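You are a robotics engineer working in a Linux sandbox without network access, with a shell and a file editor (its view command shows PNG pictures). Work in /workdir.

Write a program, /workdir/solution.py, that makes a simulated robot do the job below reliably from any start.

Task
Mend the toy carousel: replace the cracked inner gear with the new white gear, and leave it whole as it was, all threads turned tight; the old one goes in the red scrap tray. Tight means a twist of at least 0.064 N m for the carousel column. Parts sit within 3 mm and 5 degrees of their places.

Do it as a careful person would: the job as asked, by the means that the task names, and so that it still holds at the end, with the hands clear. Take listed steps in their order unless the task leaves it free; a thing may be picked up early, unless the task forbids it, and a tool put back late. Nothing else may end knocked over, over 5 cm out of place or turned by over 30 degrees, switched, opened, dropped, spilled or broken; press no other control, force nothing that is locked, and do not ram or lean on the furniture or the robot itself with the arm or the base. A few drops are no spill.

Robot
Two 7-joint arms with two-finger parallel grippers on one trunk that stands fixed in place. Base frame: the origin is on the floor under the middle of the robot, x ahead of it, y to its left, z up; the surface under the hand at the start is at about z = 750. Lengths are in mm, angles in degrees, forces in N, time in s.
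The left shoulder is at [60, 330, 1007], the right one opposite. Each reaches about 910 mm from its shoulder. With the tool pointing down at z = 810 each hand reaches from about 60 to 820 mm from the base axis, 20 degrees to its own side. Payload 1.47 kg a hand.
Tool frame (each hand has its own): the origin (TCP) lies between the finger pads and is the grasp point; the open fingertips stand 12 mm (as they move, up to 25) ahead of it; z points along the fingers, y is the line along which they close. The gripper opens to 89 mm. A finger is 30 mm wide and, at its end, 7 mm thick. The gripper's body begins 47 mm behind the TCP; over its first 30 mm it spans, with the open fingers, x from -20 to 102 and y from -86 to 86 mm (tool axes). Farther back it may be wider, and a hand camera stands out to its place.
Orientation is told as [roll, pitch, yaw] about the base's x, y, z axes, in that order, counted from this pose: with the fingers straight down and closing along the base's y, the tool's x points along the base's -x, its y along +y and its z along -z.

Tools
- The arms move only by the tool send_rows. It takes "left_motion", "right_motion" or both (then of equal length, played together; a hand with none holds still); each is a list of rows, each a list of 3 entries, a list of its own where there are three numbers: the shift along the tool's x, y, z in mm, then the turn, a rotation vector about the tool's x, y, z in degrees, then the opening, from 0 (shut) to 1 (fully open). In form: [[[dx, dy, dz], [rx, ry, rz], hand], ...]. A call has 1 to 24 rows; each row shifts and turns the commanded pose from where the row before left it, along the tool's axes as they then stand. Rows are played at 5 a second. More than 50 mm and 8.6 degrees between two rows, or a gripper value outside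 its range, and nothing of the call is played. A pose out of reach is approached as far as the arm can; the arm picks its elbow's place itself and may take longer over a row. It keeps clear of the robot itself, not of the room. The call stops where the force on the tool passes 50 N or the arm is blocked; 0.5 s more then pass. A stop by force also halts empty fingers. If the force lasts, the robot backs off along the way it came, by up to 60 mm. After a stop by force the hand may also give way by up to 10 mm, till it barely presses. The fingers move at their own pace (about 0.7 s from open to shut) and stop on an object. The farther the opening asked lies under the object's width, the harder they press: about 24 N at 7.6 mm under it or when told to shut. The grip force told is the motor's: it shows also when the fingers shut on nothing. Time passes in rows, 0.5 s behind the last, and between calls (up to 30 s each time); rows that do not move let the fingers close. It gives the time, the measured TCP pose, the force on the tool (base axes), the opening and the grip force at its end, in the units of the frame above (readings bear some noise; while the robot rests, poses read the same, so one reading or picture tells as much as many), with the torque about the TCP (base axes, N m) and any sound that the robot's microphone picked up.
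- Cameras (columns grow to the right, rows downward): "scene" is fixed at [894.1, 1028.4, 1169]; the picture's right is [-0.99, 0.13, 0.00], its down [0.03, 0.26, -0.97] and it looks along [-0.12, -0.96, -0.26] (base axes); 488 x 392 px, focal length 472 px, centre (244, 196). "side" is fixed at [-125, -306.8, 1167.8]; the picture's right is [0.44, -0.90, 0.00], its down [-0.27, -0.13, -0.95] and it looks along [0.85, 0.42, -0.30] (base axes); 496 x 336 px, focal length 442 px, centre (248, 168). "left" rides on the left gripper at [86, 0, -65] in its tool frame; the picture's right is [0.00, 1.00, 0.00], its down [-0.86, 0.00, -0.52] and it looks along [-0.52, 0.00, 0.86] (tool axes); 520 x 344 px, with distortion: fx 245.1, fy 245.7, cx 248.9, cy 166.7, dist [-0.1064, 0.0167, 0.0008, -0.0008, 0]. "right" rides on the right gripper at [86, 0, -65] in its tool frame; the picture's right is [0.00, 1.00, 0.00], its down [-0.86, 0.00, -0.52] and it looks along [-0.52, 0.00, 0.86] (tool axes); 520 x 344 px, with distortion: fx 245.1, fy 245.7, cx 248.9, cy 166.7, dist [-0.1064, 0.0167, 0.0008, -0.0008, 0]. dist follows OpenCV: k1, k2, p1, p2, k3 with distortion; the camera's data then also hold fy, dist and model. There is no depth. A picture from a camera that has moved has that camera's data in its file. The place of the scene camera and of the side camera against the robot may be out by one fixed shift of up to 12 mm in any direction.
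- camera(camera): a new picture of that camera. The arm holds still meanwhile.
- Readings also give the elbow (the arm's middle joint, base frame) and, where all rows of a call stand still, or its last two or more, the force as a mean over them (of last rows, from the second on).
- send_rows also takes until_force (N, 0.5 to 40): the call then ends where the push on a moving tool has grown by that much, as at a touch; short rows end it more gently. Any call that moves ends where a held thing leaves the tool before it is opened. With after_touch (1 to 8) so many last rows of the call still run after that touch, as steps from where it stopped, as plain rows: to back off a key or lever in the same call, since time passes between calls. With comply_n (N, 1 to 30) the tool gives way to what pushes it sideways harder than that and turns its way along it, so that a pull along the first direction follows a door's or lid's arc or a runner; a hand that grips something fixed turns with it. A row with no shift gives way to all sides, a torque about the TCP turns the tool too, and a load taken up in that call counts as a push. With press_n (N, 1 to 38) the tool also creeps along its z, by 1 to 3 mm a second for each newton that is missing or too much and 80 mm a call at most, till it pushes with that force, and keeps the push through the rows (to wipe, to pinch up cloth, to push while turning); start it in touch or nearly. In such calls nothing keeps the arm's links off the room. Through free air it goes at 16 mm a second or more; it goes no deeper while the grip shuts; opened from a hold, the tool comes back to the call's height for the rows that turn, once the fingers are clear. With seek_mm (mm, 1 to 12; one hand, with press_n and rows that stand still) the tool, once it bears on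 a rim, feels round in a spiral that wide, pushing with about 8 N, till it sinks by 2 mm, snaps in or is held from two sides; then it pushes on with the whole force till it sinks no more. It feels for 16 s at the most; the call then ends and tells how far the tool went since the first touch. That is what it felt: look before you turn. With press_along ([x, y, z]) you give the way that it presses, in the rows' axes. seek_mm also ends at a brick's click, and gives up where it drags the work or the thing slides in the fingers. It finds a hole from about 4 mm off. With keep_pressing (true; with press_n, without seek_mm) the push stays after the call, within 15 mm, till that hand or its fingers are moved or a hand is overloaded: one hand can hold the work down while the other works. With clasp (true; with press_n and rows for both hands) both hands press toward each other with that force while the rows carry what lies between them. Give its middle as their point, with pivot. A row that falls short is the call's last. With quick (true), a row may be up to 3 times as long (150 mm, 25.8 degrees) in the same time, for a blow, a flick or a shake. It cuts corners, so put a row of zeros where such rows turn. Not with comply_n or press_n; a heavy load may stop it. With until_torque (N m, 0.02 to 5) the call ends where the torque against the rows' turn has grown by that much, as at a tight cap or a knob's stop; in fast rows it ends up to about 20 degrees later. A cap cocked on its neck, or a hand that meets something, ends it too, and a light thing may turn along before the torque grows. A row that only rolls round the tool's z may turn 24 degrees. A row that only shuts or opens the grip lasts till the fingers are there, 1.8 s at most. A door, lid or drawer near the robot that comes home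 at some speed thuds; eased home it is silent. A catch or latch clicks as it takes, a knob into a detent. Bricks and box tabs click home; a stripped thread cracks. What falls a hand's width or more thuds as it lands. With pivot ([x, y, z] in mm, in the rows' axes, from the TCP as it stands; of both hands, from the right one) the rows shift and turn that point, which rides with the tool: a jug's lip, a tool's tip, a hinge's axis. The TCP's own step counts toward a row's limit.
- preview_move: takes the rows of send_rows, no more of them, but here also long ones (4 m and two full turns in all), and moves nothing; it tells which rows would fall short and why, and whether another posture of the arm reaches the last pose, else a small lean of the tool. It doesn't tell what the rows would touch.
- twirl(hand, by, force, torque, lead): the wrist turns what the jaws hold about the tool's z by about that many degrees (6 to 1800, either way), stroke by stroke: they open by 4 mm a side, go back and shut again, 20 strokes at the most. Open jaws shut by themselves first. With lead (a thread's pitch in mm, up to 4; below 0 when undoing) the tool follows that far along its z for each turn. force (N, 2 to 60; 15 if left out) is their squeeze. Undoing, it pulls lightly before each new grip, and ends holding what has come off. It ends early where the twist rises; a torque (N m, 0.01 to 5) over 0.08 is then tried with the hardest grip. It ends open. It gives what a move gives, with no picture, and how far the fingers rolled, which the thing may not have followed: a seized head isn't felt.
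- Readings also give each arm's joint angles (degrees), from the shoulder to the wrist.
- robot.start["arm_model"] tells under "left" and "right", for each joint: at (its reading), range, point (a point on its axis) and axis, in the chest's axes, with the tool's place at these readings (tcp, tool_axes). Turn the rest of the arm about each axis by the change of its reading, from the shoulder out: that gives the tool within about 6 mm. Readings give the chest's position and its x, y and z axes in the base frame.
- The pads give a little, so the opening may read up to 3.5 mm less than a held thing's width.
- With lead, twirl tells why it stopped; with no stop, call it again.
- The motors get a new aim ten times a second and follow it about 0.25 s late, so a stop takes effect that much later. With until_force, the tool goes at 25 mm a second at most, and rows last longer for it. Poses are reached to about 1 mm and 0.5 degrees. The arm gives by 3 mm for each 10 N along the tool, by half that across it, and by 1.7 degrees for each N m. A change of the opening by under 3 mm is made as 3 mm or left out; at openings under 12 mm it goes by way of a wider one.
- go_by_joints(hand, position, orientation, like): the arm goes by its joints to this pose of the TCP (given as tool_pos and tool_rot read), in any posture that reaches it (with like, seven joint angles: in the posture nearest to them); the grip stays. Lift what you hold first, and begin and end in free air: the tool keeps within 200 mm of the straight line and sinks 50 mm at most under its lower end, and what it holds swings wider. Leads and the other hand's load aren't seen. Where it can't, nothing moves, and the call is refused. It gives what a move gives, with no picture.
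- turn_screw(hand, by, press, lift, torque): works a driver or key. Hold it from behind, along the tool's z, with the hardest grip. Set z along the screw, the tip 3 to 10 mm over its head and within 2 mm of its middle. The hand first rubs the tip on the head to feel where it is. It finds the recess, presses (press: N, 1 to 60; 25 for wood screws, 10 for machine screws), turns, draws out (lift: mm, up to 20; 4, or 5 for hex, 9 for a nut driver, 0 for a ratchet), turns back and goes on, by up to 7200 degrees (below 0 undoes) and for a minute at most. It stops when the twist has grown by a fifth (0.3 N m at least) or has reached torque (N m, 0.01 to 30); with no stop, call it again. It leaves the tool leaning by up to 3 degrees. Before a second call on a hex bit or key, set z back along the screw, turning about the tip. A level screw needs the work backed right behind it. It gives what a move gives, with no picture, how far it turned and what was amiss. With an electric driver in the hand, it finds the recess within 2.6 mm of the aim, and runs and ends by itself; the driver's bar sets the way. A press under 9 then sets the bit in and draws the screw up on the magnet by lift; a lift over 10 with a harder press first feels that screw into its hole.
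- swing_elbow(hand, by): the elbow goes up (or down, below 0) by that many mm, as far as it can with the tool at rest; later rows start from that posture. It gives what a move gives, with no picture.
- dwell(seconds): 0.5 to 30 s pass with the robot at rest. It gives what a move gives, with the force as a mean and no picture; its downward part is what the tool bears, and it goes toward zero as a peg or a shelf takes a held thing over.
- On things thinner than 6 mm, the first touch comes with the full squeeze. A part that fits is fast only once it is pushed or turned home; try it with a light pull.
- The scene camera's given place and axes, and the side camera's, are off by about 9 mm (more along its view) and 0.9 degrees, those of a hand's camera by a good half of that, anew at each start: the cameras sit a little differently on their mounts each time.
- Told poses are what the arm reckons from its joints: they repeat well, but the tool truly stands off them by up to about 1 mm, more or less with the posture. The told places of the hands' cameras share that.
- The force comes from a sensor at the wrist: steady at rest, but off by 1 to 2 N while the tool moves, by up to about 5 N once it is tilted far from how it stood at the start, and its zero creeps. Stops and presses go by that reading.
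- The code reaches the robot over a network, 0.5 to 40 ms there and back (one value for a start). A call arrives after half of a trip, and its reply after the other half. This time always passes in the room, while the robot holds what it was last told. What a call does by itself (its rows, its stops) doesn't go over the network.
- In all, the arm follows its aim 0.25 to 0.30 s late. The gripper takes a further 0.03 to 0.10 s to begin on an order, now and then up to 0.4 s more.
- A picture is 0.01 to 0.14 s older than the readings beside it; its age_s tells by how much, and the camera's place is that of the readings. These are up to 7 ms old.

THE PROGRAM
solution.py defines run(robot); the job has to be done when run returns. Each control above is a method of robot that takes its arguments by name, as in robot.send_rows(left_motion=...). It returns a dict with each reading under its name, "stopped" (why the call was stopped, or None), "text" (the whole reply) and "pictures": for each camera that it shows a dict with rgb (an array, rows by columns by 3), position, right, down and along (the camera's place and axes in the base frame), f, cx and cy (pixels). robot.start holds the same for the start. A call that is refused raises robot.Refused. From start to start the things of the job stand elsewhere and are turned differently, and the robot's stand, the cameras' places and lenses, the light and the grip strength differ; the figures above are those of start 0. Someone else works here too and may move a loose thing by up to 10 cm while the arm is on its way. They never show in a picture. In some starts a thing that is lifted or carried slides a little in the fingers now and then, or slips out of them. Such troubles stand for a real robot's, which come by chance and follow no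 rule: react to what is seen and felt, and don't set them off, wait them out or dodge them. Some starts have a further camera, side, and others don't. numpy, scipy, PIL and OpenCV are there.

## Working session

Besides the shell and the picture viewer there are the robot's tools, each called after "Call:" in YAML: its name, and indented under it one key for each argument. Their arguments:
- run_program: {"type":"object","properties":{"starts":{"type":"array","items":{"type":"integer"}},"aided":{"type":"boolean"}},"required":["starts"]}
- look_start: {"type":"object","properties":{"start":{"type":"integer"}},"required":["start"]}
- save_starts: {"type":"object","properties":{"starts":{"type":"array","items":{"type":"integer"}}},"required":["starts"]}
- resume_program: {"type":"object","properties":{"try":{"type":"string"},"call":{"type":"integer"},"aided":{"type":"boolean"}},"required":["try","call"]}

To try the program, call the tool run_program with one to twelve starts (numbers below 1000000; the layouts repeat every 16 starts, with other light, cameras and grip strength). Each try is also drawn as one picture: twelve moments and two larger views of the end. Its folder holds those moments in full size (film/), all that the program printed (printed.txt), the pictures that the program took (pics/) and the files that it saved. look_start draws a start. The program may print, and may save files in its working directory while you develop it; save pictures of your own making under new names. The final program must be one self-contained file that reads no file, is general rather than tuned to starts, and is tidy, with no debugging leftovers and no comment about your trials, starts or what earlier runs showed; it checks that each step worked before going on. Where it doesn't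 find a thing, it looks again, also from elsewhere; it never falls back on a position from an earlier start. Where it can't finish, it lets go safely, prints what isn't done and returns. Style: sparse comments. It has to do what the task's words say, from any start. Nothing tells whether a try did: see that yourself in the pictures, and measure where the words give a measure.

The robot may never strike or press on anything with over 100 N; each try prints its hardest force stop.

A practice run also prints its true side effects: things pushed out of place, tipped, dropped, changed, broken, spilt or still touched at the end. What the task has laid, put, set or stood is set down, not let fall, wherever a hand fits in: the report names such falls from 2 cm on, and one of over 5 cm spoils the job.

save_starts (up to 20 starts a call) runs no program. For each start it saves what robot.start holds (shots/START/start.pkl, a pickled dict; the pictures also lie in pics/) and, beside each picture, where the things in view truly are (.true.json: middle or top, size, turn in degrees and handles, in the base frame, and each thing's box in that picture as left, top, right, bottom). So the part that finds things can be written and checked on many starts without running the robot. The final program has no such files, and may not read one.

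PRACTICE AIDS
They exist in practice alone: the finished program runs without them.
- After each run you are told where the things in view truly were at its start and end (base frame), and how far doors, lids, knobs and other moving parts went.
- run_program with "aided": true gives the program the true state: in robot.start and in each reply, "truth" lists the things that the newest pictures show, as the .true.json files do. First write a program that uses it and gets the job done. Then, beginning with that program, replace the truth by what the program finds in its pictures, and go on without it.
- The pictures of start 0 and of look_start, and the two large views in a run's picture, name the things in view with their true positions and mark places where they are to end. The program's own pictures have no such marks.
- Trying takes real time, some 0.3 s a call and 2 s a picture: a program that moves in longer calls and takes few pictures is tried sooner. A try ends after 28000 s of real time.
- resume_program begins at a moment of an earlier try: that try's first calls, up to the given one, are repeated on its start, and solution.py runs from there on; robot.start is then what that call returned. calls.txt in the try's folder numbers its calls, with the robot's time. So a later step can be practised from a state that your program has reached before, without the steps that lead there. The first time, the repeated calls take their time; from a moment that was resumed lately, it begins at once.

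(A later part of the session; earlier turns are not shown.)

```bash
cd /workdir; sed -n 1,450p src/f_job.py
```

```text
# ---------------------------------------------------------------- the job

TRAY, DISH = (Part(name, tuple(Ring(paint, 27, 0, 18, x=x, y=y) for x in (-30, 0, 30) for y in (-30, 0, 30)))
              for name, paint in (("scrap tray", "red"), ("spares dish", "blue")))
TRAY_FLOOR = 4.0
OUTER_PARTS = (CANOPY, COLUMN, PLATFORM, COVER, WHEEL)
GEARS = (OLD_GEAR, NEW_GEAR)
UPRIGHT_REACH = 708.0
THREAD_START = 101.3
THREAD_TURN = 1440.0
SLIDE = 24.0  # how far a load may slide down in the fingers and still be held
MISFIT = 4.5  # a part that stands this much too high is not on its seat
TIGHT = 0.064
TURNS = (0, -20, 20, -45, 45, -90, 90)
# the room that the hand needs around a small part
ELBOW_ROOM = {COLUMN: 32, WHEEL: 34, NEW_GEAR: 32, BASE: 80}


@dataclass
class Load:
    """A held part: its foot and axes in the tool's axes, and the tilt at which it is upright."""
    part: Part
    foot: np.ndarray
    axes: np.ndarray
    tilt: float
    drop: float = 0.0


class Job:
    def __init__(self, robot):
        readings = dict(robot.start)
        self.arms = [Arm(robot, name, readings) for name in ("left", "right")]
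        self.start_views = [View(picture) for picture in robot.start["pictures"].values()]
        self.arm = self.main = self.fetcher = self.arms[0]
        self.table = TABLE
        self.pose = {}
        self.built = [BASE, OLD_GEAR, WHEEL, COVER, PLATFORM, COLUMN, CANOPY]
        self.load = None
        self.idle_force = 0.0
        self.map = None
        self.home = None
        self.blocked = []
        self.lost = None
        self.undone = 0.0
        self.gear_tilt = 0
        self.plan = {}
        self.old_yaw = {}
        self.pin = np.array([PIN_RADIUS, 0, 0])
        self.steps = ([("take off", self.remove, part) for part in OUTER_PARTS] + [("scrap", self.scrap, OLD_GEAR)]
                      + [("fit", self.fit, part) for part in (NEW_GEAR,) + OUTER_PARTS[::-1]])

    # ------------------------------------------------------------ moving about

    def stow(self, arm):
        place = at(arm.shoulder[:2] + 300 * heading(30 * arm.side), 1120)
        arm.move(arm.nearest(at(arm.aim, max(arm.aim[2], 1040)), arm.yaw, arm.tilt))
        arm.asked = FULL_OPEN
        arm.move(place, arm.outward(place), 0)

    def use(self, arm):
        if arm is not self.arm:
            self.stow(self.arm)
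            self.arm = arm

    def obstacles(self, but=()):
        """Middle, radius and top of all that is known to stand on the table."""
        held = self.load.part if self.load else None
        things = [(placed(np.array([ring.x, ring.y, 0]), pose)[:2], ring.outer, pose[2] + ring.high)
                  for part, pose in self.pose.items() if part not in (*but, held) for ring in part.shape]
        if PLATFORM in self.pose and PLATFORM not in (*but, held):
            things.append((self.pose[PLATFORM][:2], HORSE_RADIUS + 8, self.pose[PLATFORM][2] + HORSE_HEIGHT))
        things += [(xy, 0, self.table + 100) for xy in (self.map.clutter[::5] if self.map else ())]
        return (np.array(column) for column in zip(*things))

    def clearance(self, tcp, yaw, tilt, part):
        hull = hand_hull(part.width + 20) @ tool_axes(0, tilt, yaw).T + tcp
        xy, radius, top = self.obstacles(but=(part, TRAY, DISH))
        return np.maximum(norm(hull[:, None, :2] - xy) - radius, hull[:, 2:] - top).min()

    def cruise_height(self, start, end):
        """The lowest height for the TCP at which hand and load pass over everything on the way."""
        way = np.linspace(start[:2], end[:2], 30)
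        xy, radius, top = self.obstacles()
        gap = norm(xy[:, None] - way).min(1) - radius
        hang, wide = (self.load.part.grip + SLIDE, self.load.part.radius + 12) if self.load else (34, 0)
        return max(top[gap < wide].max(initial=self.table + 10) + hang, top[gap < 70].max(initial=0) + 34,
                   top[gap < 130].max(initial=0) - 20)

    def go(self, tcp, yaw=None, tilt=None, step=40):
        stopped = self.arm.move(tcp, yaw, tilt, step)
        self.check_load()
        if stopped or norm(self.arm.tcp - tcp) > 12:
            raise Mishap(f"the hand did not get where it was sent ({stopped or 'out of reach'})")

    def travel(self, tcp, yaw, tilt):
        """Up, across and down to this pose, or as near to it as the arm reaches."""
        arm = self.arm
        tcp = arm.nearest(tcp, yaw, tilt)
        height = max(self.cruise_height(arm.aim, tcp), tcp[2])
        # the wrist cannot tilt inward while it is high up
        first_tilt, last_tilt = max(arm.tilt, 0), max(tilt, 0)
        if height > arm.aim[2] + 1:
            self.go(arm.nearest(at(arm.aim, height), arm.yaw, first_tilt), tilt=first_tilt)
        if abs(yaw - arm.yaw) > 70 and abs(arm.tilt) < 1 and not self.load:
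            arm.roll(np.clip(yaw - arm.outward(tcp), -Arm.TWIST, Arm.TWIST) + arm.outward(arm.aim) - arm.yaw + 0.01)
        self.go(arm.nearest(at(tcp, height), yaw, last_tilt), yaw, last_tilt, 30 if self.load else 45)
        if height > tcp[2] + 1 or tilt < 0:
            self.go(tcp, tilt=tilt, step=25)

    def lower(self, z, step=3):
        """Down until something is touched; tells whether it was."""
        stopped = self.arm.move(at(self.arm.aim, z), step=step, until_force=3)
        self.check_load()
        return bool(stopped)

    def settle(self, point, goal, tilt):
        """Bring this point of the tool over the goal, by the measured pose."""
        arm = self.arm
        for _ in range(3):
            if norm((arm.tcp + arm.axes @ point)[:2] - goal[:2]) < 0.35:
                break
            yaw = arm.yaw
            arm.sync()
            self.go(at(goal[:2] - (tool_axes(0, tilt, yaw) @ point)[:2], arm.tcp[2]), yaw, tilt)

    # ------------------------------------------------------------ getting to know the place

    def overlook(self, xy, z=1150):
        """Look straight down on a place from high up."""
        arm = self.arm
        place = at(arm.shoulder[:2] - heading(arm.outward(xy)) * np.clip(arm.radius(xy) - 40, 380, 640), z)
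        if self.pose:
            self.travel(place, arm.outward(place), 31)
        else:
            self.go(place, arm.outward(place), 31)
        return self.look()

    def look(self):
        view = self.arm.look()
        self.check_load()
        if self.load:
            self.measure_slide(view)
            view.hide_part(self.load.part, self.load_pose())
        return view

    def sweep(self, xy):
        arm = self.arm
        radius = np.clip(arm.radius(xy), 460, 640)
        for turn in np.degrees(250 / radius) * np.array([0, -1, 1]):
            yield self.overlook(arm.shoulder[:2] - radius * heading(arm.outward(xy) + turn))

    def find_carousel(self):
        guess, strength = find_canopy(self.start_views)
        for arm in self.arms:
            self.stow(arm)
        places = [guess] * int(strength > 0.2) + [np.array([550.0, y]) for y in (150, 500, -200, -500)]
        for place in places:
            self.use(min(self.arms, key=lambda arm: arm.radius(place)))
            view = self.overlook(place)
            pose, score = spot(view, CANOPY.shape, upright(find_canopy([view])[0], TABLE + CANOPY.seat), 24, LOOSE)
            if score > 0.5:
                self.pose[CANOPY] = upright(pose, TABLE + CANOPY.seat, pose[3])
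                self.main = min(self.arms, key=lambda arm: arm.radius(pose))
                return
        raise Stuck("the carousel was not found")

    def calibrate(self, arm):
        """Look at the canopy from all sides to learn how this hand's camera sits; gives the views."""
        self.use(arm)
        for _ in range(3):
            xy, views, poses = self.pose[CANOPY][:2], [], []
            for view in self.calibration_views(xy):
                pose, score = spot(view, CANOPY.shape, self.pose[CANOPY], 120 if not views else 24, LOOSE)
                views.append(view)
                poses.append(pose if score > 0.5 else None)
                if score > 0.5:
                    self.pose[CANOPY] = upright(pose, self.pose[CANOPY][2], pose[3])
            good = [(view, pose) for view, pose in zip(views, poses) if pose is not None]
            if len(good) < 5 or poses[-1] is None:
                pose, score = spot(self.overlook(xy), CANOPY.shape, self.pose[CANOPY], 200)
                if score > 0.5:
                    self.pose[CANOPY] = pose
                continue
            mount, pose, error = calibrate(*zip(*good))
            if error < 0.6:
                arm.mount, arm.gains = mount, white_balance([view for view, _ in good], pose)
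                for view in views:
                    view.aim(arm.mount).tint(arm.gains)
                return views, pose
        raise Stuck("the hand camera could not be calibrated")

    def calibration_views(self, xy):
        arm = self.arm
        yield from self.sweep(xy)
        for twist, tilt, z in ((-100, 0, 1020), (0, 30, 1030), (100, 0, 1020), (0, 0, 1012)):
            xy = self.pose[CANOPY][:2]
            yaw = arm.outward(xy) + twist
            self.travel(at(xy, z), yaw, tilt)
            yield self.look()

    def survey(self):
        self.find_carousel()
        views, pose = self.calibrate(self.main)
        self.table = pose[2] - CANOPY.seat
        for part in self.built:
            self.pose[part] = upright(pose, self.table + part.seat, pose[3])
        for view in views:
            view.hide(np.vstack([circle(r, self.table + z, np.arange(0, 360, 10.0))
                                 for r, z in ((73, 0), (83, 75), (83, 172), (14, 225))]) + at(pose, 0))
        table_map = TableMap(views, pose[:2])
        for tray, paint in ((TRAY, "red"), (DISH, "blue")):
            self.find_tray(tray, paint, views)
        self.pose[NEW_GEAR] = upright(self.pose[DISH], self.table + TRAY_FLOOR)
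        table_map.measure([(self.pose[part][:2], 90) for part in (BASE, TRAY, DISH)])
        self.map = table_map
        helper = min(self.arms, key=lambda arm: arm.radius(self.pose[DISH]))
        self.fetcher = self.main
        if helper is not self.main and self.main.radius(self.pose[DISH]) > 800:
            self.calibrate(helper)
            self.fetcher = helper
            self.use(self.main)
            self.pose[CANOPY] = upright(pose, self.table + CANOPY.seat, pose[3])
        self.choose_spot(CANOPY)

    def find_tray(self, tray, paint, views):
        centre = self.pose[BASE][:2]
        for place in (None, *(centre + 300 * heading(self.arm.outward(centre) + turn) for turn in (90, 180, 270, 0))):
            if place is not None:
                views = [self.overlook(place)]
            found = TableMap(views, centre).trays(paint, loaded=tray is DISH)
            if found:
                self.pose[tray] = upright(found[0][0], self.table, found[0][1])
                return
        raise Stuck(f"the {tray.name} was not found")

    # ------------------------------------------------------------ finding parts

    def guide(self):
        """The topmost part that is centred on the spindle."""
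        return [part for part in self.built if part not in GEARS][-1]

    def shape_of(self, part):
        if part in self.built and part in (COLUMN, WHEEL):
            under = PLATFORM if part is COLUMN else BASE
            return part.shape + lifted(under, under.seat - part.seat)
        return part.shape

    def see(self, view, part, radius):
        """Find the part in this view near its last known place, and note where it is."""
        if part in GEARS and part in self.built:
            if not self.see(view, BASE, radius):
                return False
            pose, score = spot(view, part.shape, self.pose[part], 2)
            if score > 0.3 and norm(pose[:2] - self.pose[part][:2]) < 2.5:
                self.pose[part] = pose
            return True
        pose, score = spot(view, self.shape_of(part), self.pose[part], radius)
        if score < 0.3:
            return False
        if part is BASE and not self.load:
            pose = self.with_base_yaw(view, pose)
        if part is PLATFORM or part is COLUMN and part in self.built:
            yaw, plain = horse_yaw(view, upright(pose, pose[2] - (part.seat - PLATFORM.seat)))
            turned = wrap(yaw - self.pose[PLATFORM][3], 90)
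            if plain > 0.05 and (part in self.built or abs(turned) > 14):
                self.pose[PLATFORM][3] += turned
                pose[3] = self.pose[part][3]
        self.note(part, pose)
        return True

    def with_base_yaw(self, view, pose):
        """The base's yaw is the bearing of the gear's pin; the motor's pinion beside it shows it."""
        shape = (MOTOR,) + (lifted(OLD_GEAR, OLD_GEAR.seat, PIN_RADIUS) if OLD_GEAR in self.built else ())
        tops = np.vstack([circle(0.6 * ring.outer, ring.high, np.arange(0, 360, 30.0)) + (ring.x, ring.y, 0)
                          for ring in shape if ring.paint == "tan"])
        tan, scores = view.paint("tan") * view.clear, []
        for yaw in np.arange(0, 360, 2.5):
            turned = upright(pose, pose[2], yaw)
            edges = likeness(view, outline_in(view, shape, turned), turned, np.zeros((1, 2)), 2.0)[0]
            scores.append(edges + view.sample(tan, view.project(placed(tops, turned))).mean() / 2)
        if max(scores) < 0.6:
            return pose
        return refine(view, BASE.shape + shape, upright(pose, pose[2], 2.5 * np.argmax(scores)))[0]

    def note(self, part, pose):
        self.pose[part] = pose
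        if part in self.built and not tipped(pose):
            for other in self.built:
                self.pose[other][:2] = pose[:2]
                if other in GEARS:
                    self.pose[other][:2] = placed(self.pin, upright(pose, 0, self.pose[BASE][3]))[:2]

    def guesses(self, part, xy):
        """The poses that the part may have with its middle over this place."""
        if part in self.built:
            return [upright(xy, *self.pose[part][2:4])]
        in_tray = any(norm(xy[:2] - self.pose[tray][:2]) < 45 for tray in (TRAY, DISH))
        level = self.table + TRAY_FLOOR * in_tray
        return [upright(xy, level, self.pose[part][3])] + part.fallen(xy, level)

    def inspect(self, part):
        """Measure a part from close above its supposed place; tells whether it is there."""
        for _ in range(4):
            known = part.middle(self.pose[part])
            tcp, yaw = at(known, self.pose[part][2] + max(part.grip, 80) + 50), self.arm.outward(known)
            self.travel(tcp, yaw, self.arm.least_tilt(tcp, yaw))
            view = self.look()
            if part.topple and part not in self.built:
                fits = [spot(view, part.shape, guess, 24) for guess in self.guesses(part, known)]
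                self.pose[part] = max(fits, key=lambda fit: fit[1])[0]
            if not self.see(view, part, 24):
                return False
            if norm(part.middle(self.pose[part]) - known) < 20:
                return True
        return False

    def search(self, part):
        """Look from high up for a part that is not where it was, and inspect what looks like it."""
        target = self.guide() if part in self.built else part
        last, shape = self.pose[target].copy(), self.shape_of(target)
        others = [other for other in self.pose
                  if other is not target and not (target in self.built and other in self.built)
                  and not (target in GEARS and other in (TRAY, DISH))]
        taken = [(self.pose[other][:2], other.radius + 6) for other in others]
        for count, view in enumerate(self.sweep(last[:2])):
            for other in others:
                view.hide_part(other, self.pose[other])
            # from afar the column's own colour shows, not what it mirrors
            view.paints["teal"] = view.paint("pure teal")
            fits = [fit for guess in self.guesses(target, last)[::2]
                    for fit in matches(view, shape, guess, 300 if count else 170)]
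            tries = 0
            for pose, score in sorted(fits, key=lambda fit: -fit[1]):
                xy = target.middle(pose)[:2]
                if tries < 3 and score > 0.3 and self.map.is_open(xy) and all(norm(xy - p) > r for p, r in taken):
                    self.note(target, self.guesses(target, xy)[0])
                    if self.inspect(target):
                        return
                    taken.append((xy, 15))
                    tries += 1
        self.note(target, last)
        raise Stuck(f"the {part.name} was not found")

    def visit(self, part):
        if not self.inspect(part):
            self.search(part)

    def recover(self, part):
        """Find out where a part has got to that left the fingers: onto its seat or onto the table."""
        self.lost = part
        if part in self.built:
            self.built.remove(part)
        seat = upright(self.seat_of(part), self.table + part.seat, self.pose[part][3])
        if norm(self.pose[part][:2] - seat[:2]) < 60:
            above = max(part.entry + part.height, BASE.height) + 40
            self.travel(at(seat, self.table + above), self.arm.outward(seat), 0)
            view, most = self.look(), part.entry - part.seat
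            high, score = height_over(view, part.shape, seat, most)
            pose = seat + (0, 0, high * (high > MISFIT), 0, 0, 0)
            askew, better = askew_over(view, part.shape, seat, most)
            if tipped(askew) and better > score + 0.12:
                pose, score = askew, better
            if score > 0.4:
                self.pose[part] = pose
                self.built.append(part)
        if part not in self.built:
            self.search(part)
        self.lost = None

    def stance(self, part):
        """The TCP, yaw and tilt for gripping the part where it stands."""
        arm, pose = self.arm, self.pose[part]
        outward = arm.outward(pose)
        built_in = part in self.built
        if tipped(pose):
            turns = [np.clip(wrap(bearing(pose[4:]) + k - outward), -165, 165) for k in (90, 270)]
        elif part is PLATFORM:
            turns = [wrap(pose[3] + 45 + k - outward) for k in range(0, 360, 90)]
        elif part in GEARS and built_in:
            turns = [wrap(self.pose[BASE][3] + k - outward) for k in (0, 180)]
        else:
            turns = TURNS
        feet = [pose[:3] + (0, 0, part.entry - part.seat + 12 if built_in else 30)]
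        if part is CANOPY:
            feet.append(at(self.plan[part], self.table + 30) if built_in
                        else at(self.pose[BASE], self.table + part.entry + 10))
        least = self.gear_tilt if part is NEW_GEAR else 0
        most = 60 if not built_in else 25 if part is CANOPY else 10 if part in GEARS else 0
        options = []
        for tilt in range(-25, 50, 5) if tipped(pose) else range(least, most + 1, 5):
            for turn in turns:
                yaw = outward + turn
                tcp = grip_point(part, pose, yaw, tilt)
                spare = min(arm.spare(foot + tcp - pose[:3], arm.outward(foot) + turn, tilt) for foot in feet)
                if (abs(turn) <= Arm.TWIST or tipped(pose)) and spare > 0 and -1 < righted(pose, yaw, tilt) < 66:
                    tight = max(0, 14 - self.clearance(tcp, yaw, tilt, part)) + arm.cramped(tcp, tilt)
                    cost = 170 * (tilt != least) + abs(tilt) + abs(turn) / 10 + 12 * tight
                    options.append((cost - 6 * (abs(yaw - arm.yaw) < 15), tcp, yaw, tilt))
        if not options:
            raise Stuck(f"the {part.name} is out of reach")
        return min(options, key=lambda option: option[0])[1:]

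    def hover(self, part):
        """Bring the open hand over the part, wherever it now is, and measure it."""
        for _ in range(5):
            tcp, yaw, tilt = self.stance(part)
            self.arm.asked = part.width + 20
            self.travel(tcp + (0, 0, 50), yaw, tilt)
            if not self.see(self.look(), part, 24):
                self.search(part)
                continue
            again, yaw_again, tilt_again = self.stance(part)
            if norm(again - tcp) < 10 and abs(yaw_again - yaw) < 12 and tilt_again == tilt:
                return again, yaw_again, tilt
        raise Mishap(f"the {part.name} could not be approached")

    # ------------------------------------------------------------ gripping and setting down

    def holds(self, part):
        return abs(self.arm.opening - part.width) < 3.5 and self.arm.read("finger_force") > 4

    def pull(self):
        """How hard the load draws the hand down."""
        return self.idle_force - self.arm.read("force")[2]

    def load_pose(self):
        arm, load = self.arm, self.load
        return pose_of(arm.tcp + arm.axes @ load.foot, arm.axes @ load.axes)

    def check_load(self):
        if self.load and not self.holds(self.load.part):
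            part, pose = self.load.part, self.load_pose()
            self.load, self.lost = None, part
            self.pose[part] = upright(pose, self.pose[part][2], pose[3])
            raise Mishap(f"the {part.name} slipped out of the fingers")

    def grasp(self, part):
        arm = self.arm
        tcp, yaw, tilt = self.hover(part)
        self.go(arm.nearest(at(tcp, arm.aim[2]), yaw, tilt), yaw, tilt)
        if arm.move(tcp, step=5, until_force=4):
            if arm.tcp[2] > tcp[2] + 7:
                raise Mishap(f"the fingers met something on their way to the {part.name}")
            self.go(arm.tcp + (0, 0, 1.5))
        before = self.pose[part].copy()
        if not self.see(self.look(), part, 8) or norm(self.pose[part][:2] - before[:2]) > 6:
            raise Mishap(f"the {part.name} is no longer between the fingers")
        self.close_on(part, yaw, tilt)

    def close_on(self, part, yaw, tilt):
```

```bash
cd /workdir; sed -n 451,900p src/f_job.py
```

```text
        arm, pose = self.arm, self.pose[part]
        self.settle(np.zeros(3), grip_point(part, pose, yaw, tilt), tilt)
        self.idle_force = arm.read("force")[2]
        arm.grip(part.width - 12)
        if not self.holds(part):
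            raise Mishap(f"the fingers did not close on the {part.name}")
        foot = (pose[:3] - arm.tcp) @ arm.axes * (1, 0, 1)
        tilt = righted(pose, yaw, tilt)
        self.load = Load(part, foot, tool_axes(0, tilt, yaw - pose[3]).T, tilt)

    def measure_slide(self, view):
        """Note how far the load has slid down in the fingers."""
        load, pose = self.load, self.load_pose()
        if lean(pose) < 3 and (load.tilt < 12 or load.part is CANOPY):
            pose[2] -= SLIDE
            high, score = height_over(view, load.part.shape, pose, SLIDE + 2)
            if score > 0.5 and abs(SLIDE - high) > 1.5:
                load.foot = load.foot - (SLIDE - high) * self.arm.axes[2]
                load.drop += SLIDE - high

    def carry(self, foot, yaw):
        self.travel(foot - tool_axes(0, self.load.tilt, yaw) @ self.load.foot, yaw, self.load.tilt)

    def release(self):
        part, pose = self.load.part, self.load_pose()
        self.load = None
        self.pose[part] = upright(pose, pose[2], pose[3])
        self.arm.grip(part.width + 18)

    def withdraw(self, by=50):
        arm = self.arm
        self.go(arm.aim + (0, 0, min(by, 25)))
        self.go(arm.nearest(arm.aim + (0, 0, by - 25), arm.yaw, arm.tilt))

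    def free_cells(self, part):
        """Places within reach, their distance from clutter or the edge, from known things, and their cost."""
        cells, room, own = (a[::2, ::2].reshape((-1,) + a.shape[2:])
                            for a in (self.map.cells, self.map.room, self.map.own_top))
        radius = self.main.radius(cells)
        usable = (room > 24) & (radius > 280) & (radius < UPRIGHT_REACH + 70)
        cells, room, own = cells[usable], room[usable], own[usable]
        taken = list(self.blocked)
        for other, pose in self.pose.items():
            if other in (TRAY, DISH):
                taken += [(placed(np.array([ring.x, ring.y, 0]), pose)[:2], ring.outer) for ring in other.shape]
            elif other is not part and (other is BASE or other not in self.built):
                taken.append((pose[:2], ELBOW_ROOM.get(other, other.radius)))
        gaps = np.min([norm(cells - xy) - size for xy, size in taken], axis=0)
        return cells, room, gaps, 0.03 * norm(cells - self.pose[BASE][:2]) + 12 * ~own

    def choose_spot(self, part):
        """A free place for this part that leaves room for those still to come."""
        waiting = [part] + [p for p in self.built if p in OUTER_PARTS and p is not part and OLD_GEAR in self.built]
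        if part is not NEW_GEAR and self.main.radius(self.pose[NEW_GEAR]) > 700:
            waiting.append(NEW_GEAR)
        cells, room, gaps, cost = self.free_cells(part)
        size = {p: ELBOW_ROOM.get(p, p.radius) for p in waiting}
        beyond = np.maximum(self.main.radius(cells) - UPRIGHT_REACH, 0)
        costs = {p: cost + beyond * (0.15 if p is CANOPY else 1000) for p in waiting}
        if NEW_GEAR in costs:
            costs[NEW_GEAR] += np.maximum(self.fetcher.radius(cells) - 760, 0)
        if self.load:
            costs[part] += 1000 * np.maximum(beyond - 4 * self.load.tilt * (part is CANOPY), 0)
            costs[part] += 1000 * self.arm.cramped(cells, self.load.tilt)

        def rate(p, spots):
            left = np.min([gaps] + [norm(cells - xy) - size[q] for q, xy in spots.items() if q is not p], axis=0)
            margin = np.minimum(left - size[p], room - max(0.8 * p.radius, 30))
            return np.minimum(margin, 40) + 4 * np.minimum(margin, 14) - costs[p], margin

        random, plans = np.random.default_rng(0), []
        for attempt in range(60):
            spots = {p: xy for p, xy in self.plan.items() if p in waiting and not attempt}
            for p in sorted(waiting, key=lambda p: -p.radius + random.normal(0, 15)):
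                pull = cells @ random.normal(0, 0.15, 2) + random.normal(0, 0.15) * norm(cells - self.pose[BASE][:2])
                spots.setdefault(p, cells[(rate(p, spots)[0] + pull).argmax()])
            for p in waiting * 3:
                spots[p] = cells[rate(p, spots)[0].argmax()]
            plans.append((sum(rate(p, spots)[0][norm(cells - spots[p]).argmin()] for p in waiting), spots))
        self.plan = max(plans, key=lambda plan: plan[0])[1]
        value, margin = rate(part, self.plan)
        if self.load and self.load.tilt and part is not CANOPY:
            for k in np.argsort(-value)[:250]:
                value[k] += 100 - 5 * self.best_yaw(at(cells[k], self.table))[1]
        best = value.argmax()
        if margin[best] < -4:
            raise Stuck(f"there is no room to set the {part.name} down")
        return cells[best]

    def best_yaw(self, foot):
        """The yaw at which the loaded hand has most room at this place, and how far short of ideal it is."""
        options = []
        for turn in TURNS:
            yaw = self.arm.outward(foot) + turn
            tcp = foot - tool_axes(0, self.load.tilt, yaw) @ self.load.foot
            options.append((yaw, abs(turn) / 10 + max(0, 18 - self.clearance(tcp, yaw, self.load.tilt, self.load.part))
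                            + 10 * max(0, -self.arm.spare(tcp + (0, 0, 30), yaw, self.load.tilt))))
            if options[-1][1] <= abs(turn) / 10:
                break
        return min(options, key=lambda option: option[1])

    def set_down(self):
        """Stand the load on a free place of the table."""
        part = self.load.part
        for leeway in (8, 8, SLIDE):
            foot = at(self.choose_spot(part), self.table)
            self.carry(foot + (0, 0, SLIDE + 4), self.best_yaw(foot)[0])
            self.look()
            if self.touch_down(self.table) and abs(self.load_pose()[2] - self.table) < leeway:
                self.release()
                self.pose[part][2] = self.table
                self.withdraw()
                if not self.see(self.look(), part, 24):
                    raise Mishap(f"the {part.name} does not stand where it was set down")
                return
            self.blocked.append((foot[:2], 0.6 * part.radius))
            self.withdraw()
        raise Stuck(f"the {part.name} could not be set down")

    def touch_down(self, level):
        """Lower the load until it rests; tells whether it does."""
        for _ in range(4):
            start = self.arm.tcp[2]
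            touched = self.lower(start - (self.load_pose()[2] - level) - 7 - max(self.load.drop, 0))
            if not touched or self.load_pose()[2] < level + 2 or self.arm.tcp[2] > start - 1:
                break
        return touched

    # ------------------------------------------------------------ taking apart

    def lift_off(self, part):
        self.grasp(part)
        if part in self.built:
            self.old_yaw.setdefault(part, self.pose[part][3])
            if part is COLUMN:
                self.unscrew()
            self.go(self.arm.aim + (0, 0, self.table + part.entry + 12 - self.load_pose()[2]), step=12)
            if self.pull() > 5:
                raise Mishap(f"the carousel comes up with the {part.name}")
            self.built.remove(part)
            if part is OLD_GEAR:
                self.gear_tilt = self.load.tilt
            if part is OLD_GEAR and self.see(self.look(), BASE, 8):
                self.pin = (self.pose[part][:3] - self.pose[BASE][:3]) @ pose_axes(self.pose[BASE])
        else:
            self.go(self.arm.aim + (0, 0, 25), step=12)

    def remove(self, part):
        if part not in self.built:
            self.hover(part)
        if part in self.built or tipped(self.pose[part]):
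            self.lift_off(part)
            self.set_down()

    def scrap(self, part):
        if part in self.built:
            self.visit(BASE)
        self.lift_off(part)
        arm = self.arm
        self.visit_tray()
        foot = at(self.pose[TRAY], self.table + TRAY_FLOOR)
        yaw = arm.outward(foot)
        tilt = arm.least_tilt(foot + (0, 0, part.grip + 50), yaw)
        self.travel(foot + (0, 0, 30) - tool_axes(0, tilt, yaw) @ self.load.foot, yaw, tilt)
        rim = part.radius * np.sin(np.radians(lean(self.load_pose())))
        if not self.touch_down(foot[2] + rim) or self.load_pose()[2] > foot[2] + rim + 9:
            raise Mishap("the cracked gear could not be set in the tray")
        self.release()
        self.pose[part][2] = foot[2]
        self.withdraw(90)
        view = self.look()
        seen = self.see_tray(view) and self.see(view, part, 24)
        if not seen or norm(self.pose[part][:2] - self.pose[TRAY][:2]) > 45:
            raise Mishap("the cracked gear is not in the tray")

    def visit_tray(self):
        """Measure the scrap tray from its near side, where the load does not hide it."""
        for _ in range(4):
            known = self.pose[TRAY][:2].copy()
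            yaw = self.arm.outward(known)
            self.travel(at(known + 65 * heading(yaw), self.table + 125), yaw, 10)
            if not self.see_tray(self.look()):
                self.find_tray(TRAY, "red", list(self.sweep(known)))
            elif norm(self.pose[TRAY][:2] - known) < 25:
                return
        raise Stuck("the scrap tray was not found")

    def see_tray(self, view):
        found = TableMap([view], self.pose[TRAY][:2], 220).trays("red")
        if found:
            self.pose[TRAY] = upright(found[0][0], self.table, found[0][1])
        return bool(found)

    # ------------------------------------------------------------ the thread

    def regrip(self, turn):
        """Let go of the column, turn the hand to this twist and grip it again; undo any creep of the base."""
        arm = self.arm
        self.release()
        arm.roll(arm.outward(arm.aim) + turn - arm.yaw + 0.01)
        if not self.see(self.look(), COLUMN, 8):
            raise Mishap("the column is no longer between the fingers")
        self.close_on(COLUMN, arm.yaw, 0)
        creep = norm(self.pose[COLUMN][:2] - self.home)
        if creep > 20:  # not creep: someone has moved the carousel
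            self.home = self.pose[COLUMN][:2].copy()
        elif creep > 2.5:
            self.go(at(self.home, arm.aim[2]), step=2)

    def column_holds(self):
        """Whether the column holds back when it is raised a little; if not, it stays raised."""
        arm, height = self.arm, self.arm.tcp[2]
        for _ in range(8):
            arm.send([((0, 0, -1.5), (0, 0, 0))])
            holds = self.pull() > 3.2
            if holds or arm.tcp[2] > height + 3:
                break
        arm.sync()
        if holds:
            self.go(at(arm.aim, height - 1))
        return holds

    def unscrew(self):
        arm = self.arm
        self.home = self.pose[COLUMN][:2].copy()
        for _ in range(16):
            self.regrip(-Arm.TWIST)
            if self.undone > THREAD_TURN + 300 and not self.column_holds():
                return
            arm.roll(2 * Arm.TWIST)
            self.undone += 2 * Arm.TWIST
            self.check_load()
        raise Stuck("the column does not come off its thread")

    def tighten(self):
        """Screw the column down from the start of its thread, with the hand at its full twist."""
        arm, idle_twists = self.arm, []
        self.undone = THREAD_TURN
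        for stroke in range(16):
            if stroke:
                self.regrip(Arm.TWIST)
            idle_twists.append(arm.twist())
            end = arm.outward(arm.aim) - Arm.TWIST
            while arm.yaw > end + 8:
                start = arm.yaw
                stopped = arm.roll(end - start, 22 if self.undone > 250 else 6, until_torque=0.05, press_n=3)
                tight = stopped and self.snug(end - 20, np.clip(np.median(idle_twists), -0.02, 0.04))
                self.undone -= start - arm.yaw
                self.check_load()
                if tight:
                    self.undone = 0.0
                    return
                if not stopped or arm.yaw > start - 1:
                    break
            if not stroke and not self.column_holds():
                self.built.remove(COLUMN)
                raise Mishap("the column has not caught its thread")
        raise Stuck("the column does not come tight")

    def snug(self, end, idle_twist):
        """Turn on by single degrees while the thread resists; tells whether it came tight."""
        arm, twists = self.arm, []
        while arm.yaw > end:
            arm.roll(-1.0)
            twists.append(arm.twist() - idle_twist)
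            if len(twists) > 3 and np.mean(twists[-4:]) > 1.6 * TIGHT or twists[-1] > 2.5 * TIGHT:
                return True
            if len(twists) > 30 and np.median(twists[-12:]) > 1.3 * TIGHT:
                return True
            if len(twists) > 2 and max(twists[-3:]) < 0.7 * TIGHT:
                break
        return False

    # ------------------------------------------------------------ putting together

    def fetch(self, part):
        """Take a loose part with the fingers straight down, first bringing it nearer if need be."""
        for _ in range(3):
            self.use(self.fetcher if part is NEW_GEAR and self.main.radius(self.pose[part]) > 800 else self.main)
            self.lift_off(part)
            fitting_tilt = self.gear_tilt if part is NEW_GEAR else 0
            if self.arm is self.main and (part is CANOPY or self.load.tilt == fitting_tilt):
                return
            if self.main.radius(self.pose[part]) < UPRIGHT_REACH:
                self.blocked.append((self.pose[part][:2], 0))
            self.set_down()
        raise Mishap(f"the {part.name} could not be brought within reach")

    def seat_of(self, part):
        return placed(self.pin, self.pose[BASE])[:2] if part in GEARS else self.pose[self.guide()][:2]

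    def fitting_yaw(self, part):
        """The hand's yaw for building the load in: turned as it was before, or clear of the spindle."""
        outward = self.arm.outward(self.pose[BASE])
        if part in GEARS:
            return outward + wrap(self.pose[BASE][3] - outward, 180)
        if part is COLUMN:
            return outward + Arm.TWIST
        turn = wrap(self.arm.yaw + self.old_yaw[part] - self.load_pose()[3] - outward)
        if self.load.tilt or abs(turn) > Arm.TWIST:
            turn = wrap(turn, {CANOPY: 60, PLATFORM: 90}.get(part, 360))
        return outward + np.clip(turn, -Arm.TWIST, Arm.TWIST)

    def line_up(self, part):
        """Bring the load right over its seat, after a look to see that the carousel has not moved."""
        guide = BASE if part in GEARS else self.guide()
        wide = part.radius > 50
        for aside in (40, 20, 60) if wide else (0,) if part in GEARS else (0, 0, 0):
            known, yaw = self.pose[guide].copy(), self.fitting_yaw(part)
            self.carry(at(self.seat_of(part) + aside * heading(yaw), self.table + part.entry + SLIDE), yaw)
            view = self.look()
            if (still_there(view, self.shape_of(guide), known) if wide
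                    else self.see(view, guide, 24) and norm(self.pose[guide][:2] - known[:2]) < 4):
                break
        else:
            self.set_down()
            self.visit(guide)
            raise Mishap("the carousel was not where it had been")
        foot = at(self.seat_of(part), self.table + part.entry + 8)
        self.go(foot - tool_axes(0, self.load.tilt, yaw) @ self.load.foot)
        self.settle(self.load.foot, foot, self.load.tilt)

    def slide_on(self, part):
        """Lower the load to its seat, feeling for the hole and for the mesh where it catches."""
        arm = self.arm
        level = self.table + (THREAD_START if part is COLUMN else part.seat)
        rolls = [-14, 7] if part in (NEW_GEAR, WHEEL) else []
        self.idle_force = arm.read("force")[2]
        for attempt in range(6):
            if not self.touch_down(level):
                break
            if 2.5 < self.load_pose()[2] - level < 16:
                self.look()
            high = self.load_pose()[2] - level
            doubt = max(self.load.drop, 0) if part is COLUMN and not attempt else 0
            if high + doubt < 2.5:
                return
            if high < min(16, part.entry - part.seat - 7) and part not in (COLUMN, CANOPY):
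                if not rolls:
                    return
                arm.roll(rolls.pop(), 2, press_n=3)
            else:
                threaded_on = part is not COLUMN and high < part.entry - part.seat - 7
                arm.rest(2, press_n=6, seek_mm=2 if threaded_on else 4, press_along=list(map(float, -arm.axes[2])))
            arm.sync()
            self.check_load()
        raise Mishap(f"the {part.name} did not go onto its seat")

    def fit(self, part):
        self.fetch(part)
        self.line_up(part)
        self.slide_on(part)
        self.built.append(part)
        if part is COLUMN:
            self.tighten()
        self.release()
        self.pose[part][2] = self.table + part.seat
        self.withdraw()
        view = self.look()
        high, score = height_over(view, part.shape, self.pose[part], 12)
        if high > MISFIT and score > 0.3 or not self.see(view, part, 8):
            self.recover(part)
            if part not in self.built or tipped(self.pose[part]) or self.pose[part][2] > self.table + part.seat:
                raise Mishap(f"the {part.name} does not sit in its place")

    # ------------------------------------------------------------ the whole job

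    def insist(self, step, part):
        problem = None
        for _ in range(6):
            try:
                if problem:
                    print(f"{problem}; trying again")
                    self.back_off()
                if self.lost:
                    self.recover(self.lost)
                return step(part)
            except Mishap as mishap:
                problem = mishap
        raise Stuck(problem)

    def back_off(self):
        """Get the hand empty and clear."""
        self.arm.sync()
        if self.load and self.load.part in self.built:
            self.touch_down(self.table + self.load.part.seat)
            self.release()
        if self.load:
            self.withdraw()
            self.set_down()
        else:
            self.arm.grip(max(self.arm.asked, self.arm.opening + 18))
            self.withdraw()

    def mend(self):
        self.survey()
        while self.steps:
            _, step, part = self.steps[0]
            self.insist(step, part)
            self.steps.pop(0)
        self.stow(self.arm)

    def give_up(self, failures):
        with suppress(*failures):
            self.back_off()
        with suppress(*failures):
            if self.load:
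                self.lower(self.table)
                self.release()
                self.withdraw()
            self.stow(self.arm)


def grip_point(part, pose, yaw, tilt):
    """The TCP that has the pads on the part's axis, their lowest corner as low as with no tilt."""
    pads = placed(np.array([0, 0, part.grip - 12]), pose) + (0, 0, heading(abs(tilt)) @ (12, 15) - 12)
    return pads - 12 * tool_axes(0, tilt, yaw)[:, 2]


def righted(pose, yaw, tilt):
    """The tilt at which a part that is gripped like this stands upright."""
    return round(tilt + lean(pose) * np.sign(pose[4:] @ heading(yaw - 90)))


def run(robot):
    job, failures = Job(robot), (Stuck, Mishap, robot.Refused)
    try:
        job.mend()
    except failures as problem:
        job.give_up(failures)
        print(f"Stopped: {problem}.")
        print("Not done:", "; ".join(f"{verb} the {part.name}" for verb, _, part in job.steps) or "draw the hand back")
```

Call:
run_program:
  starts: [112,111,128,114,115,116,118,122]
  aided: true

```text
start 112: the program ran to its end; ended at 660 s after 533 calls; force stops 0; side effects: none; picture: runs/041_start112/film.png
truly, at the start (base frame, mm): carousel base middle [592.0, 5.0, 804.0], turned -122.0 degrees; white gear middle [806.0, 197.0, 766.0], turned -134.0 degrees; carousel cover middle [592.0, 5.0, 799.0], turned -122.0 degrees; horse platform middle [592.0, 5.0, 855.0], turned -122.0 degrees; striped canopy middle [592.0, 5.0, 941.0], turned -122.0 degrees; carousel column middle [592.0, 5.0, 888.0], turned -122.0 degrees; scrap tray top [498.0, -185.0, 754.0], turned -160.0 degrees; red scrap tray middle [498.0, -185.0, 759.0], turned -160.0 degrees
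truly, at the end (base frame, mm): carousel base middle [594.0, 6.0, 804.0], turned -131.0 degrees; white gear middle [570.0, -21.0, 782.0], turned -75.0 degrees; carousel cover middle [594.0, 5.0, 799.0], turned -132.0 degrees; horse platform middle [594.0, 6.0, 855.0], turned -127.0 degrees; striped canopy middle [594.0, 6.0, 941.0], turned -125.0 degrees; carousel column middle [594.0, 6.0, 889.0], turned -33.0 degrees; cracked inner gear middle [499.0, -185.0, 766.0], turned -50.0 degrees; scrap tray top [498.0, -185.0, 754.0], turned -160.0 degrees
truly, parts that move: drive stick turns from 0 (shut) to 25 (open) degrees: -0 at the start, -0 to -0 on the way, -0 at the end; front wheels turns from 0 (shut) to 360 (open) degrees: 0 at the start, 0 to 0 on the way, 0 at the end; rear wheels turns from 0 (shut) to 360 (open) degrees: 0 at the start, 0 to 0 on the way, 0 at the end

start 111: the program ran to its end; ended at 576 s after 478 calls; force stops 0; side effects: none; picture: runs/041_start111/film.png
truly, at the start (base frame, mm): carousel base middle [468.0, 378.0, 804.0], turned -113.0 degrees; white gear middle [463.0, 651.0, 766.0], turned -92.0 degrees; carousel cover middle [468.0, 378.0, 799.0], turned -113.0 degrees; horse platform middle [468.0, 378.0, 855.0], turned -113.0 degrees; striped canopy middle [468.0, 378.0, 941.0], turned -113.0 degrees; carousel column middle [468.0, 378.0, 888.0], turned -113.0 degrees; scrap tray top [478.0, 125.0, 754.0], turned -87.0 degrees; blue spares dish middle [463.0, 651.0, 759.0], turned -92.0 degrees; red scrap tray middle [478.0, 125.0, 759.0], turned -87.0 degrees; artificial plant middle [683.0, 484.0, 781.0], turned -129.0 degrees; plush flower middle [692.0, 351.0, 768.0]
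truly, at the end (base frame, mm): carousel base middle [469.0, 378.0, 804.0], turned -112.0 degrees; white gear middle [455.0, 344.0, 782.0], turned -62.0 degrees; carousel cover middle [468.0, 378.0, 799.0], turned -114.0 degrees; horse platform middle [469.0, 378.0, 855.0], turned -112.0 degrees; striped canopy middle [468.0, 378.0, 941.0], turned -112.0 degrees; carousel column middle [469.0, 378.0, 889.0], turned 74.0 degrees; cracked inner gear middle [475.0, 123.0, 766.0], turned 153.0 degrees; scrap tray top [478.0, 125.0, 754.0], turned -87.0 degrees; blue spares dish middle [463.0, 651.0, 759.0], turned -92.0 degrees
truly, parts that move: drive stick turns from 0 (shut) to 25 (open) degrees: -0 at the start, -0 to -0 on the way, -0 at the end; rear wheels turns from 0 (shut) to 360 (open) degrees: 0 at the start, 0 to 0 on the way, 0 at the end; front wheels turns from 0 (shut) to 360 (open) degrees: 0 at the start, 0 to 0 on the way, 0 at the end; pink box lid turns from 0 (shut) to 115 (open) degrees: -0 at the start, -0 to -0 on the way, -0 at the end

start 128: the program ran to its end; ended at 631 s after 510 calls; force stops 0; side effects: none; picture: runs/041_start128/film.png
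truly, at the start (base frame, mm): carousel base middle [592.0, 6.0, 804.0], turned -122.0 degrees; white gear middle [806.0, 197.0, 766.0], turned -134.0 degrees; carousel cover middle [592.0, 6.0, 799.0], turned -122.0 degrees; horse platform middle [592.0, 6.0, 855.0], turned -122.0 degrees; striped canopy middle [592.0, 6.0, 941.0], turned -122.0 degrees; scrap tray top [498.0, -185.0, 754.0], turned -160.0 degrees; red scrap tray middle [498.0, -185.0, 759.0], turned -160.0 degrees
truly, at the end (base frame, mm): carousel base middle [593.0, 5.0, 804.0], turned -122.0 degrees; white gear middle [573.0, -25.0, 782.0], turned -65.0 degrees; carousel cover middle [593.0, 4.0, 799.0], turned -123.0 degrees; horse platform middle [593.0, 5.0, 855.0], turned -123.0 degrees; striped canopy middle [593.0, 5.0, 941.0], turned -122.0 degrees; carousel column middle [593.0, 5.0, 889.0], turned 67.0 degrees; cracked inner gear middle [498.0, -186.0, 766.0], turned -50.0 degrees; scrap tray top [498.0, -185.0, 754.0], turned -160.0 degrees
truly, parts that move: drive stick turns from 0 (shut) to 25 (open) degrees: -0 at the start, -0 to -0 on the way, -0 at the end; rear wheels turns from 0 (shut) to 360 (open) degrees: 0 at the start, 0 to 0 on the way, 0 at the end; front wheels turns from 0 (shut) to 360 (open) degrees: 0 at the start, 0 to 0 on the way, 0 at the end

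start 114: the program ran to its end; ended at 628 s after 513 calls; force stops 0; side effects: none; picture: runs/041_start114/film.png
truly, at the start (base frame, mm): carousel base middle [656.0, 107.0, 804.0], turned -131.0 degrees; white gear middle [874.0, 251.0, 766.0], turned -107.0 degrees; carousel cover middle [656.0, 107.0, 799.0], turned -131.0 degrees; horse platform middle [656.0, 107.0, 855.0], turned -131.0 degrees; striped canopy middle [656.0, 107.0, 941.0], turned -131.0 degrees; carousel column middle [656.0, 107.0, 888.0], turned -131.0 degrees; scrap tray top [608.0, -82.0, 754.0], turned -143.0 degrees; red scrap tray middle [608.0, -82.0, 759.0], turned -143.0 degrees
truly, at the end (base frame, mm): carousel base middle [655.0, 105.0, 804.0], turned -129.0 degrees; white gear middle [632.0, 77.0, 782.0], turned -52.0 degrees; carousel cover middle [655.0, 105.0, 799.0], turned -129.0 degrees; horse platform middle [655.0, 105.0, 855.0], turned -130.0 degrees; striped canopy middle [654.0, 105.0, 941.0], turned -130.0 degrees; carousel column middle [655.0, 105.0, 889.0], turned 57.0 degrees; cracked inner gear middle [608.0, -82.0, 766.0], turned 143.0 degrees; scrap tray top [608.0, -82.0, 754.0], turned -143.0 degrees
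truly, parts that move: drive stick turns from 0 (shut) to 25 (open) degrees: -0 at the start, -0 to -0 on the way, -0 at the end; rear wheels turns from 0 (shut) to 360 (open) degrees: 0 at the start, 0 to 0 on the way, 0 at the end; front wheels turns from 0 (shut) to 360 (open) degrees: 0 at the start, 0 to 0 on the way, 0 at the end

start 115: the program ran to its end; ended at 632 s after 440 calls; force stops 0; side effects: none; picture: runs/041_start115/film.png
truly, at the start (base frame, mm): carousel base middle [665.0, 94.0, 804.0], turned -154.0 degrees; white gear middle [824.0, 240.0, 766.0], turned -150.0 degrees; carousel cover middle [665.0, 94.0, 799.0], turned -154.0 degrees; horse platform middle [665.0, 94.0, 855.0], turned -154.0 degrees; striped canopy middle [665.0, 94.0, 941.0], turned -154.0 degrees; carousel column middle [665.0, 94.0, 888.0], turned -154.0 degrees; scrap tray top [500.0, -36.0, 754.0], turned -141.0 degrees; red scrap tray middle [500.0, -36.0, 759.0], turned -141.0 degrees
truly, at the end (base frame, mm): carousel base middle [664.0, 94.0, 804.0], turned -155.0 degrees; white gear middle [632.0, 78.0, 782.0], turned 3.0 degrees; carousel cover middle [664.0, 93.0, 799.0], turned -152.0 degrees; horse platform middle [665.0, 94.0, 855.0], turned -158.0 degrees; striped canopy middle [658.0, -107.0, 782.0], turned -169.0 degrees; carousel column middle [762.0, 360.0, 792.0], turned -54.0 degrees; cracked inner gear middle [499.0, -35.0, 766.0], turned 132.0 degrees; scrap tray top [500.0, -36.0, 754.0], turned -141.0 degrees
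truly, parts that move: drive stick turns from 0 (shut) to 25 (open) degrees: -0 at the start, -0 to -0 on the way, -0 at the end; rear wheels turns from 0 (shut) to 360 (open) degrees: 0 at the start, 0 to 0 on the way, 0 at the end; front wheels turns from 0 (shut) to 360 (open) degrees: 0 at the start, 0 to 0 on the way, 0 at the end
the column slipped out of the fingers; trying again
Stopped: the column was not found.
Not done: fit the column; fit the canopy

start 116: the program ran to its end; ended at 695 s after 544 calls; force stops 0; side effects: none; picture: runs/041_start116/film.png
truly, at the start (base frame, mm): carousel base middle [642.0, -142.0, 804.0], turned -139.0 degrees; white gear middle [819.0, 165.0, 766.0], turned -159.0 degrees; carousel cover middle [642.0, -142.0, 799.0], turned -139.0 degrees; horse platform middle [642.0, -142.0, 855.0], turned -139.0 degrees; striped canopy middle [642.0, -142.0, 941.0], turned -139.0 degrees; carousel column middle [642.0, -142.0, 888.0], turned -139.0 degrees; scrap tray top [485.0, -232.0, 754.0], turned -125.0 degrees; red scrap tray middle [485.0, -232.0, 759.0], turned -125.0 degrees
truly, at the end (base frame, mm): carousel base middle [644.0, -142.0, 804.0], turned -138.0 degrees; white gear middle [617.0, -167.0, 782.0], turned -139.0 degrees; blue drive wheel middle [644.0, -142.0, 797.0], turned -137.0 degrees; carousel cover middle [645.0, -143.0, 799.0], turned -139.0 degrees; horse platform middle [644.0, -143.0, 855.0], turned -139.0 degrees; striped canopy middle [644.0, -142.0, 941.0], turned -140.0 degrees; carousel column middle [644.0, -142.0, 889.0], turned 66.0 degrees; cracked inner gear middle [484.0, -231.0, 766.0], turned -170.0 degrees; scrap tray top [485.0, -232.0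, 754.0], turned -125.0 degrees
truly, parts that move: rear wheels turns from 0 (shut) to 360 (open) degrees: 0 at the start, 0 to 0 on the way, 0 at the end; drive stick turns from 0 (shut) to 25 (open) degrees: -0 at the start, -0 to -0 on the way, -0 at the end; front wheels turns from 0 (shut) to 360 (open) degrees: 0 at the start, 0 to 0 on the way, 0 at the end; light button slides from 0 (shut) to 3 (open) mm: -0 at the start, -0 to -0 on the way, -0 at the end; blue pencil case lid turns from 0 (shut) to 115 (open) degrees: -0 at the start, -0 to -0 on the way, -0 at the end

start 118: the program ran to its end; ended at 685 s after 561 calls; force stops 0; side effects: none; picture: runs/041_start118/film.png
truly, at the start (base frame, mm): carousel base middle [631.0, -63.0, 804.0], turned -92.0 degrees; white gear middle [821.0, 85.0, 766.0], turned -148.0 degrees; carousel cover middle [631.0, -63.0, 799.0], turned -92.0 degrees; horse platform middle [631.0, -63.0, 855.0], turned -92.0 degrees; striped canopy middle [631.0, -63.0, 941.0], turned -92.0 degrees; carousel column middle [631.0, -63.0, 888.0], turned -92.0 degrees; scrap tray top [568.0, -263.0, 754.0], turned -139.0 degrees; red scrap tray middle [568.0, -263.0, 759.0], turned -139.0 degrees
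truly, at the end (base frame, mm): carousel base middle [630.0, -61.0, 804.0], turned -99.0 degrees; white gear middle [624.0, -97.0, 782.0], turned -65.0 degrees; blue drive wheel middle [630.0, -62.0, 797.0], turned -100.0 degrees; carousel cover middle [630.0, -61.0, 799.0], turned -99.0 degrees; horse platform middle [630.0, -61.0, 855.0], turned -106.0 degrees; striped canopy middle [630.0, -61.0, 941.0], turned -93.0 degrees; carousel column middle [630.0, -61.0, 889.0], turned 69.0 degrees; cracked inner gear middle [567.0, -262.0, 766.0], turned -173.0 degrees; scrap tray top [568.0, -263.0, 754.0], turned -139.0 degrees
truly, parts that move: drive stick turns from 0 (shut) to 25 (open) degrees: -0 at the start, -0 to -0 on the way, -0 at the end; rear wheels turns from 0 (shut) to 360 (open) degrees: 0 at the start, 0 to 0 on the way, 0 at the end; front wheels turns from 0 (shut) to 360 (open) degrees: 0 at the start, 0 to 0 on the way, 0 at the end; blue pencil case lid turns from 0 (shut) to 115 (open) degrees: -0 at the start, -0 to -0 on the way, -0 at the end

start 122: the program ran to its end; ended at 681 s after 535 calls; force stops 0; side effects: none; picture: runs/041_start122/film.png
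truly, at the start (base frame, mm): carousel base middle [674.0, -14.0, 804.0], turned -121.0 degrees; white gear middle [862.0, 73.0, 766.0], turned -125.0 degrees; carousel cover middle [674.0, -14.0, 799.0], turned -121.0 degrees; horse platform middle [674.0, -14.0, 855.0], turned -121.0 degrees; striped canopy middle [674.0, -14.0, 941.0], turned -121.0 degrees; carousel column middle [674.0, -14.0, 888.0], turned -121.0 degrees; scrap tray top [595.0, -237.0, 754.0], turned -145.0 degrees; red scrap tray middle [595.0, -237.0, 759.0], turned -145.0 degrees
truly, at the end (base frame, mm): carousel base middle [675.0, -15.0, 804.0], turned -121.0 degrees; white gear middle [656.0, -46.0, 782.0], turned -113.0 degrees; carousel cover middle [675.0, -15.0, 799.0], turned -120.0 degrees; horse platform middle [675.0, -15.0, 855.0], turned -123.0 degrees; striped canopy middle [675.0, -15.0, 941.0], turned -123.0 degrees; carousel column middle [675.0, -15.0, 889.0], turned 65.0 degrees; cracked inner gear middle [594.0, -238.0, 766.0], turned -170.0 degrees; scrap tray top [595.0, -237.0, 754.0], turned -145.0 degrees
truly, parts that move: drive stick turns from 0 (shut) to 25 (open) degrees: -0 at the start, -0 to -0 on the way, -0 at the end; rear wheels turns from 0 (shut) to 360 (open) degrees: 0 at the start, 0 to 0 on the way, 0 at the end; front wheels turns from 0 (shut) to 360 (open) degrees: 0 at the start, 0 to 0 on the way, 0 at the end; pink box lid turns from 0 (shut) to 115 (open) degrees: -0 at the start, -0 to -0 on the way, -0 at the end
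```

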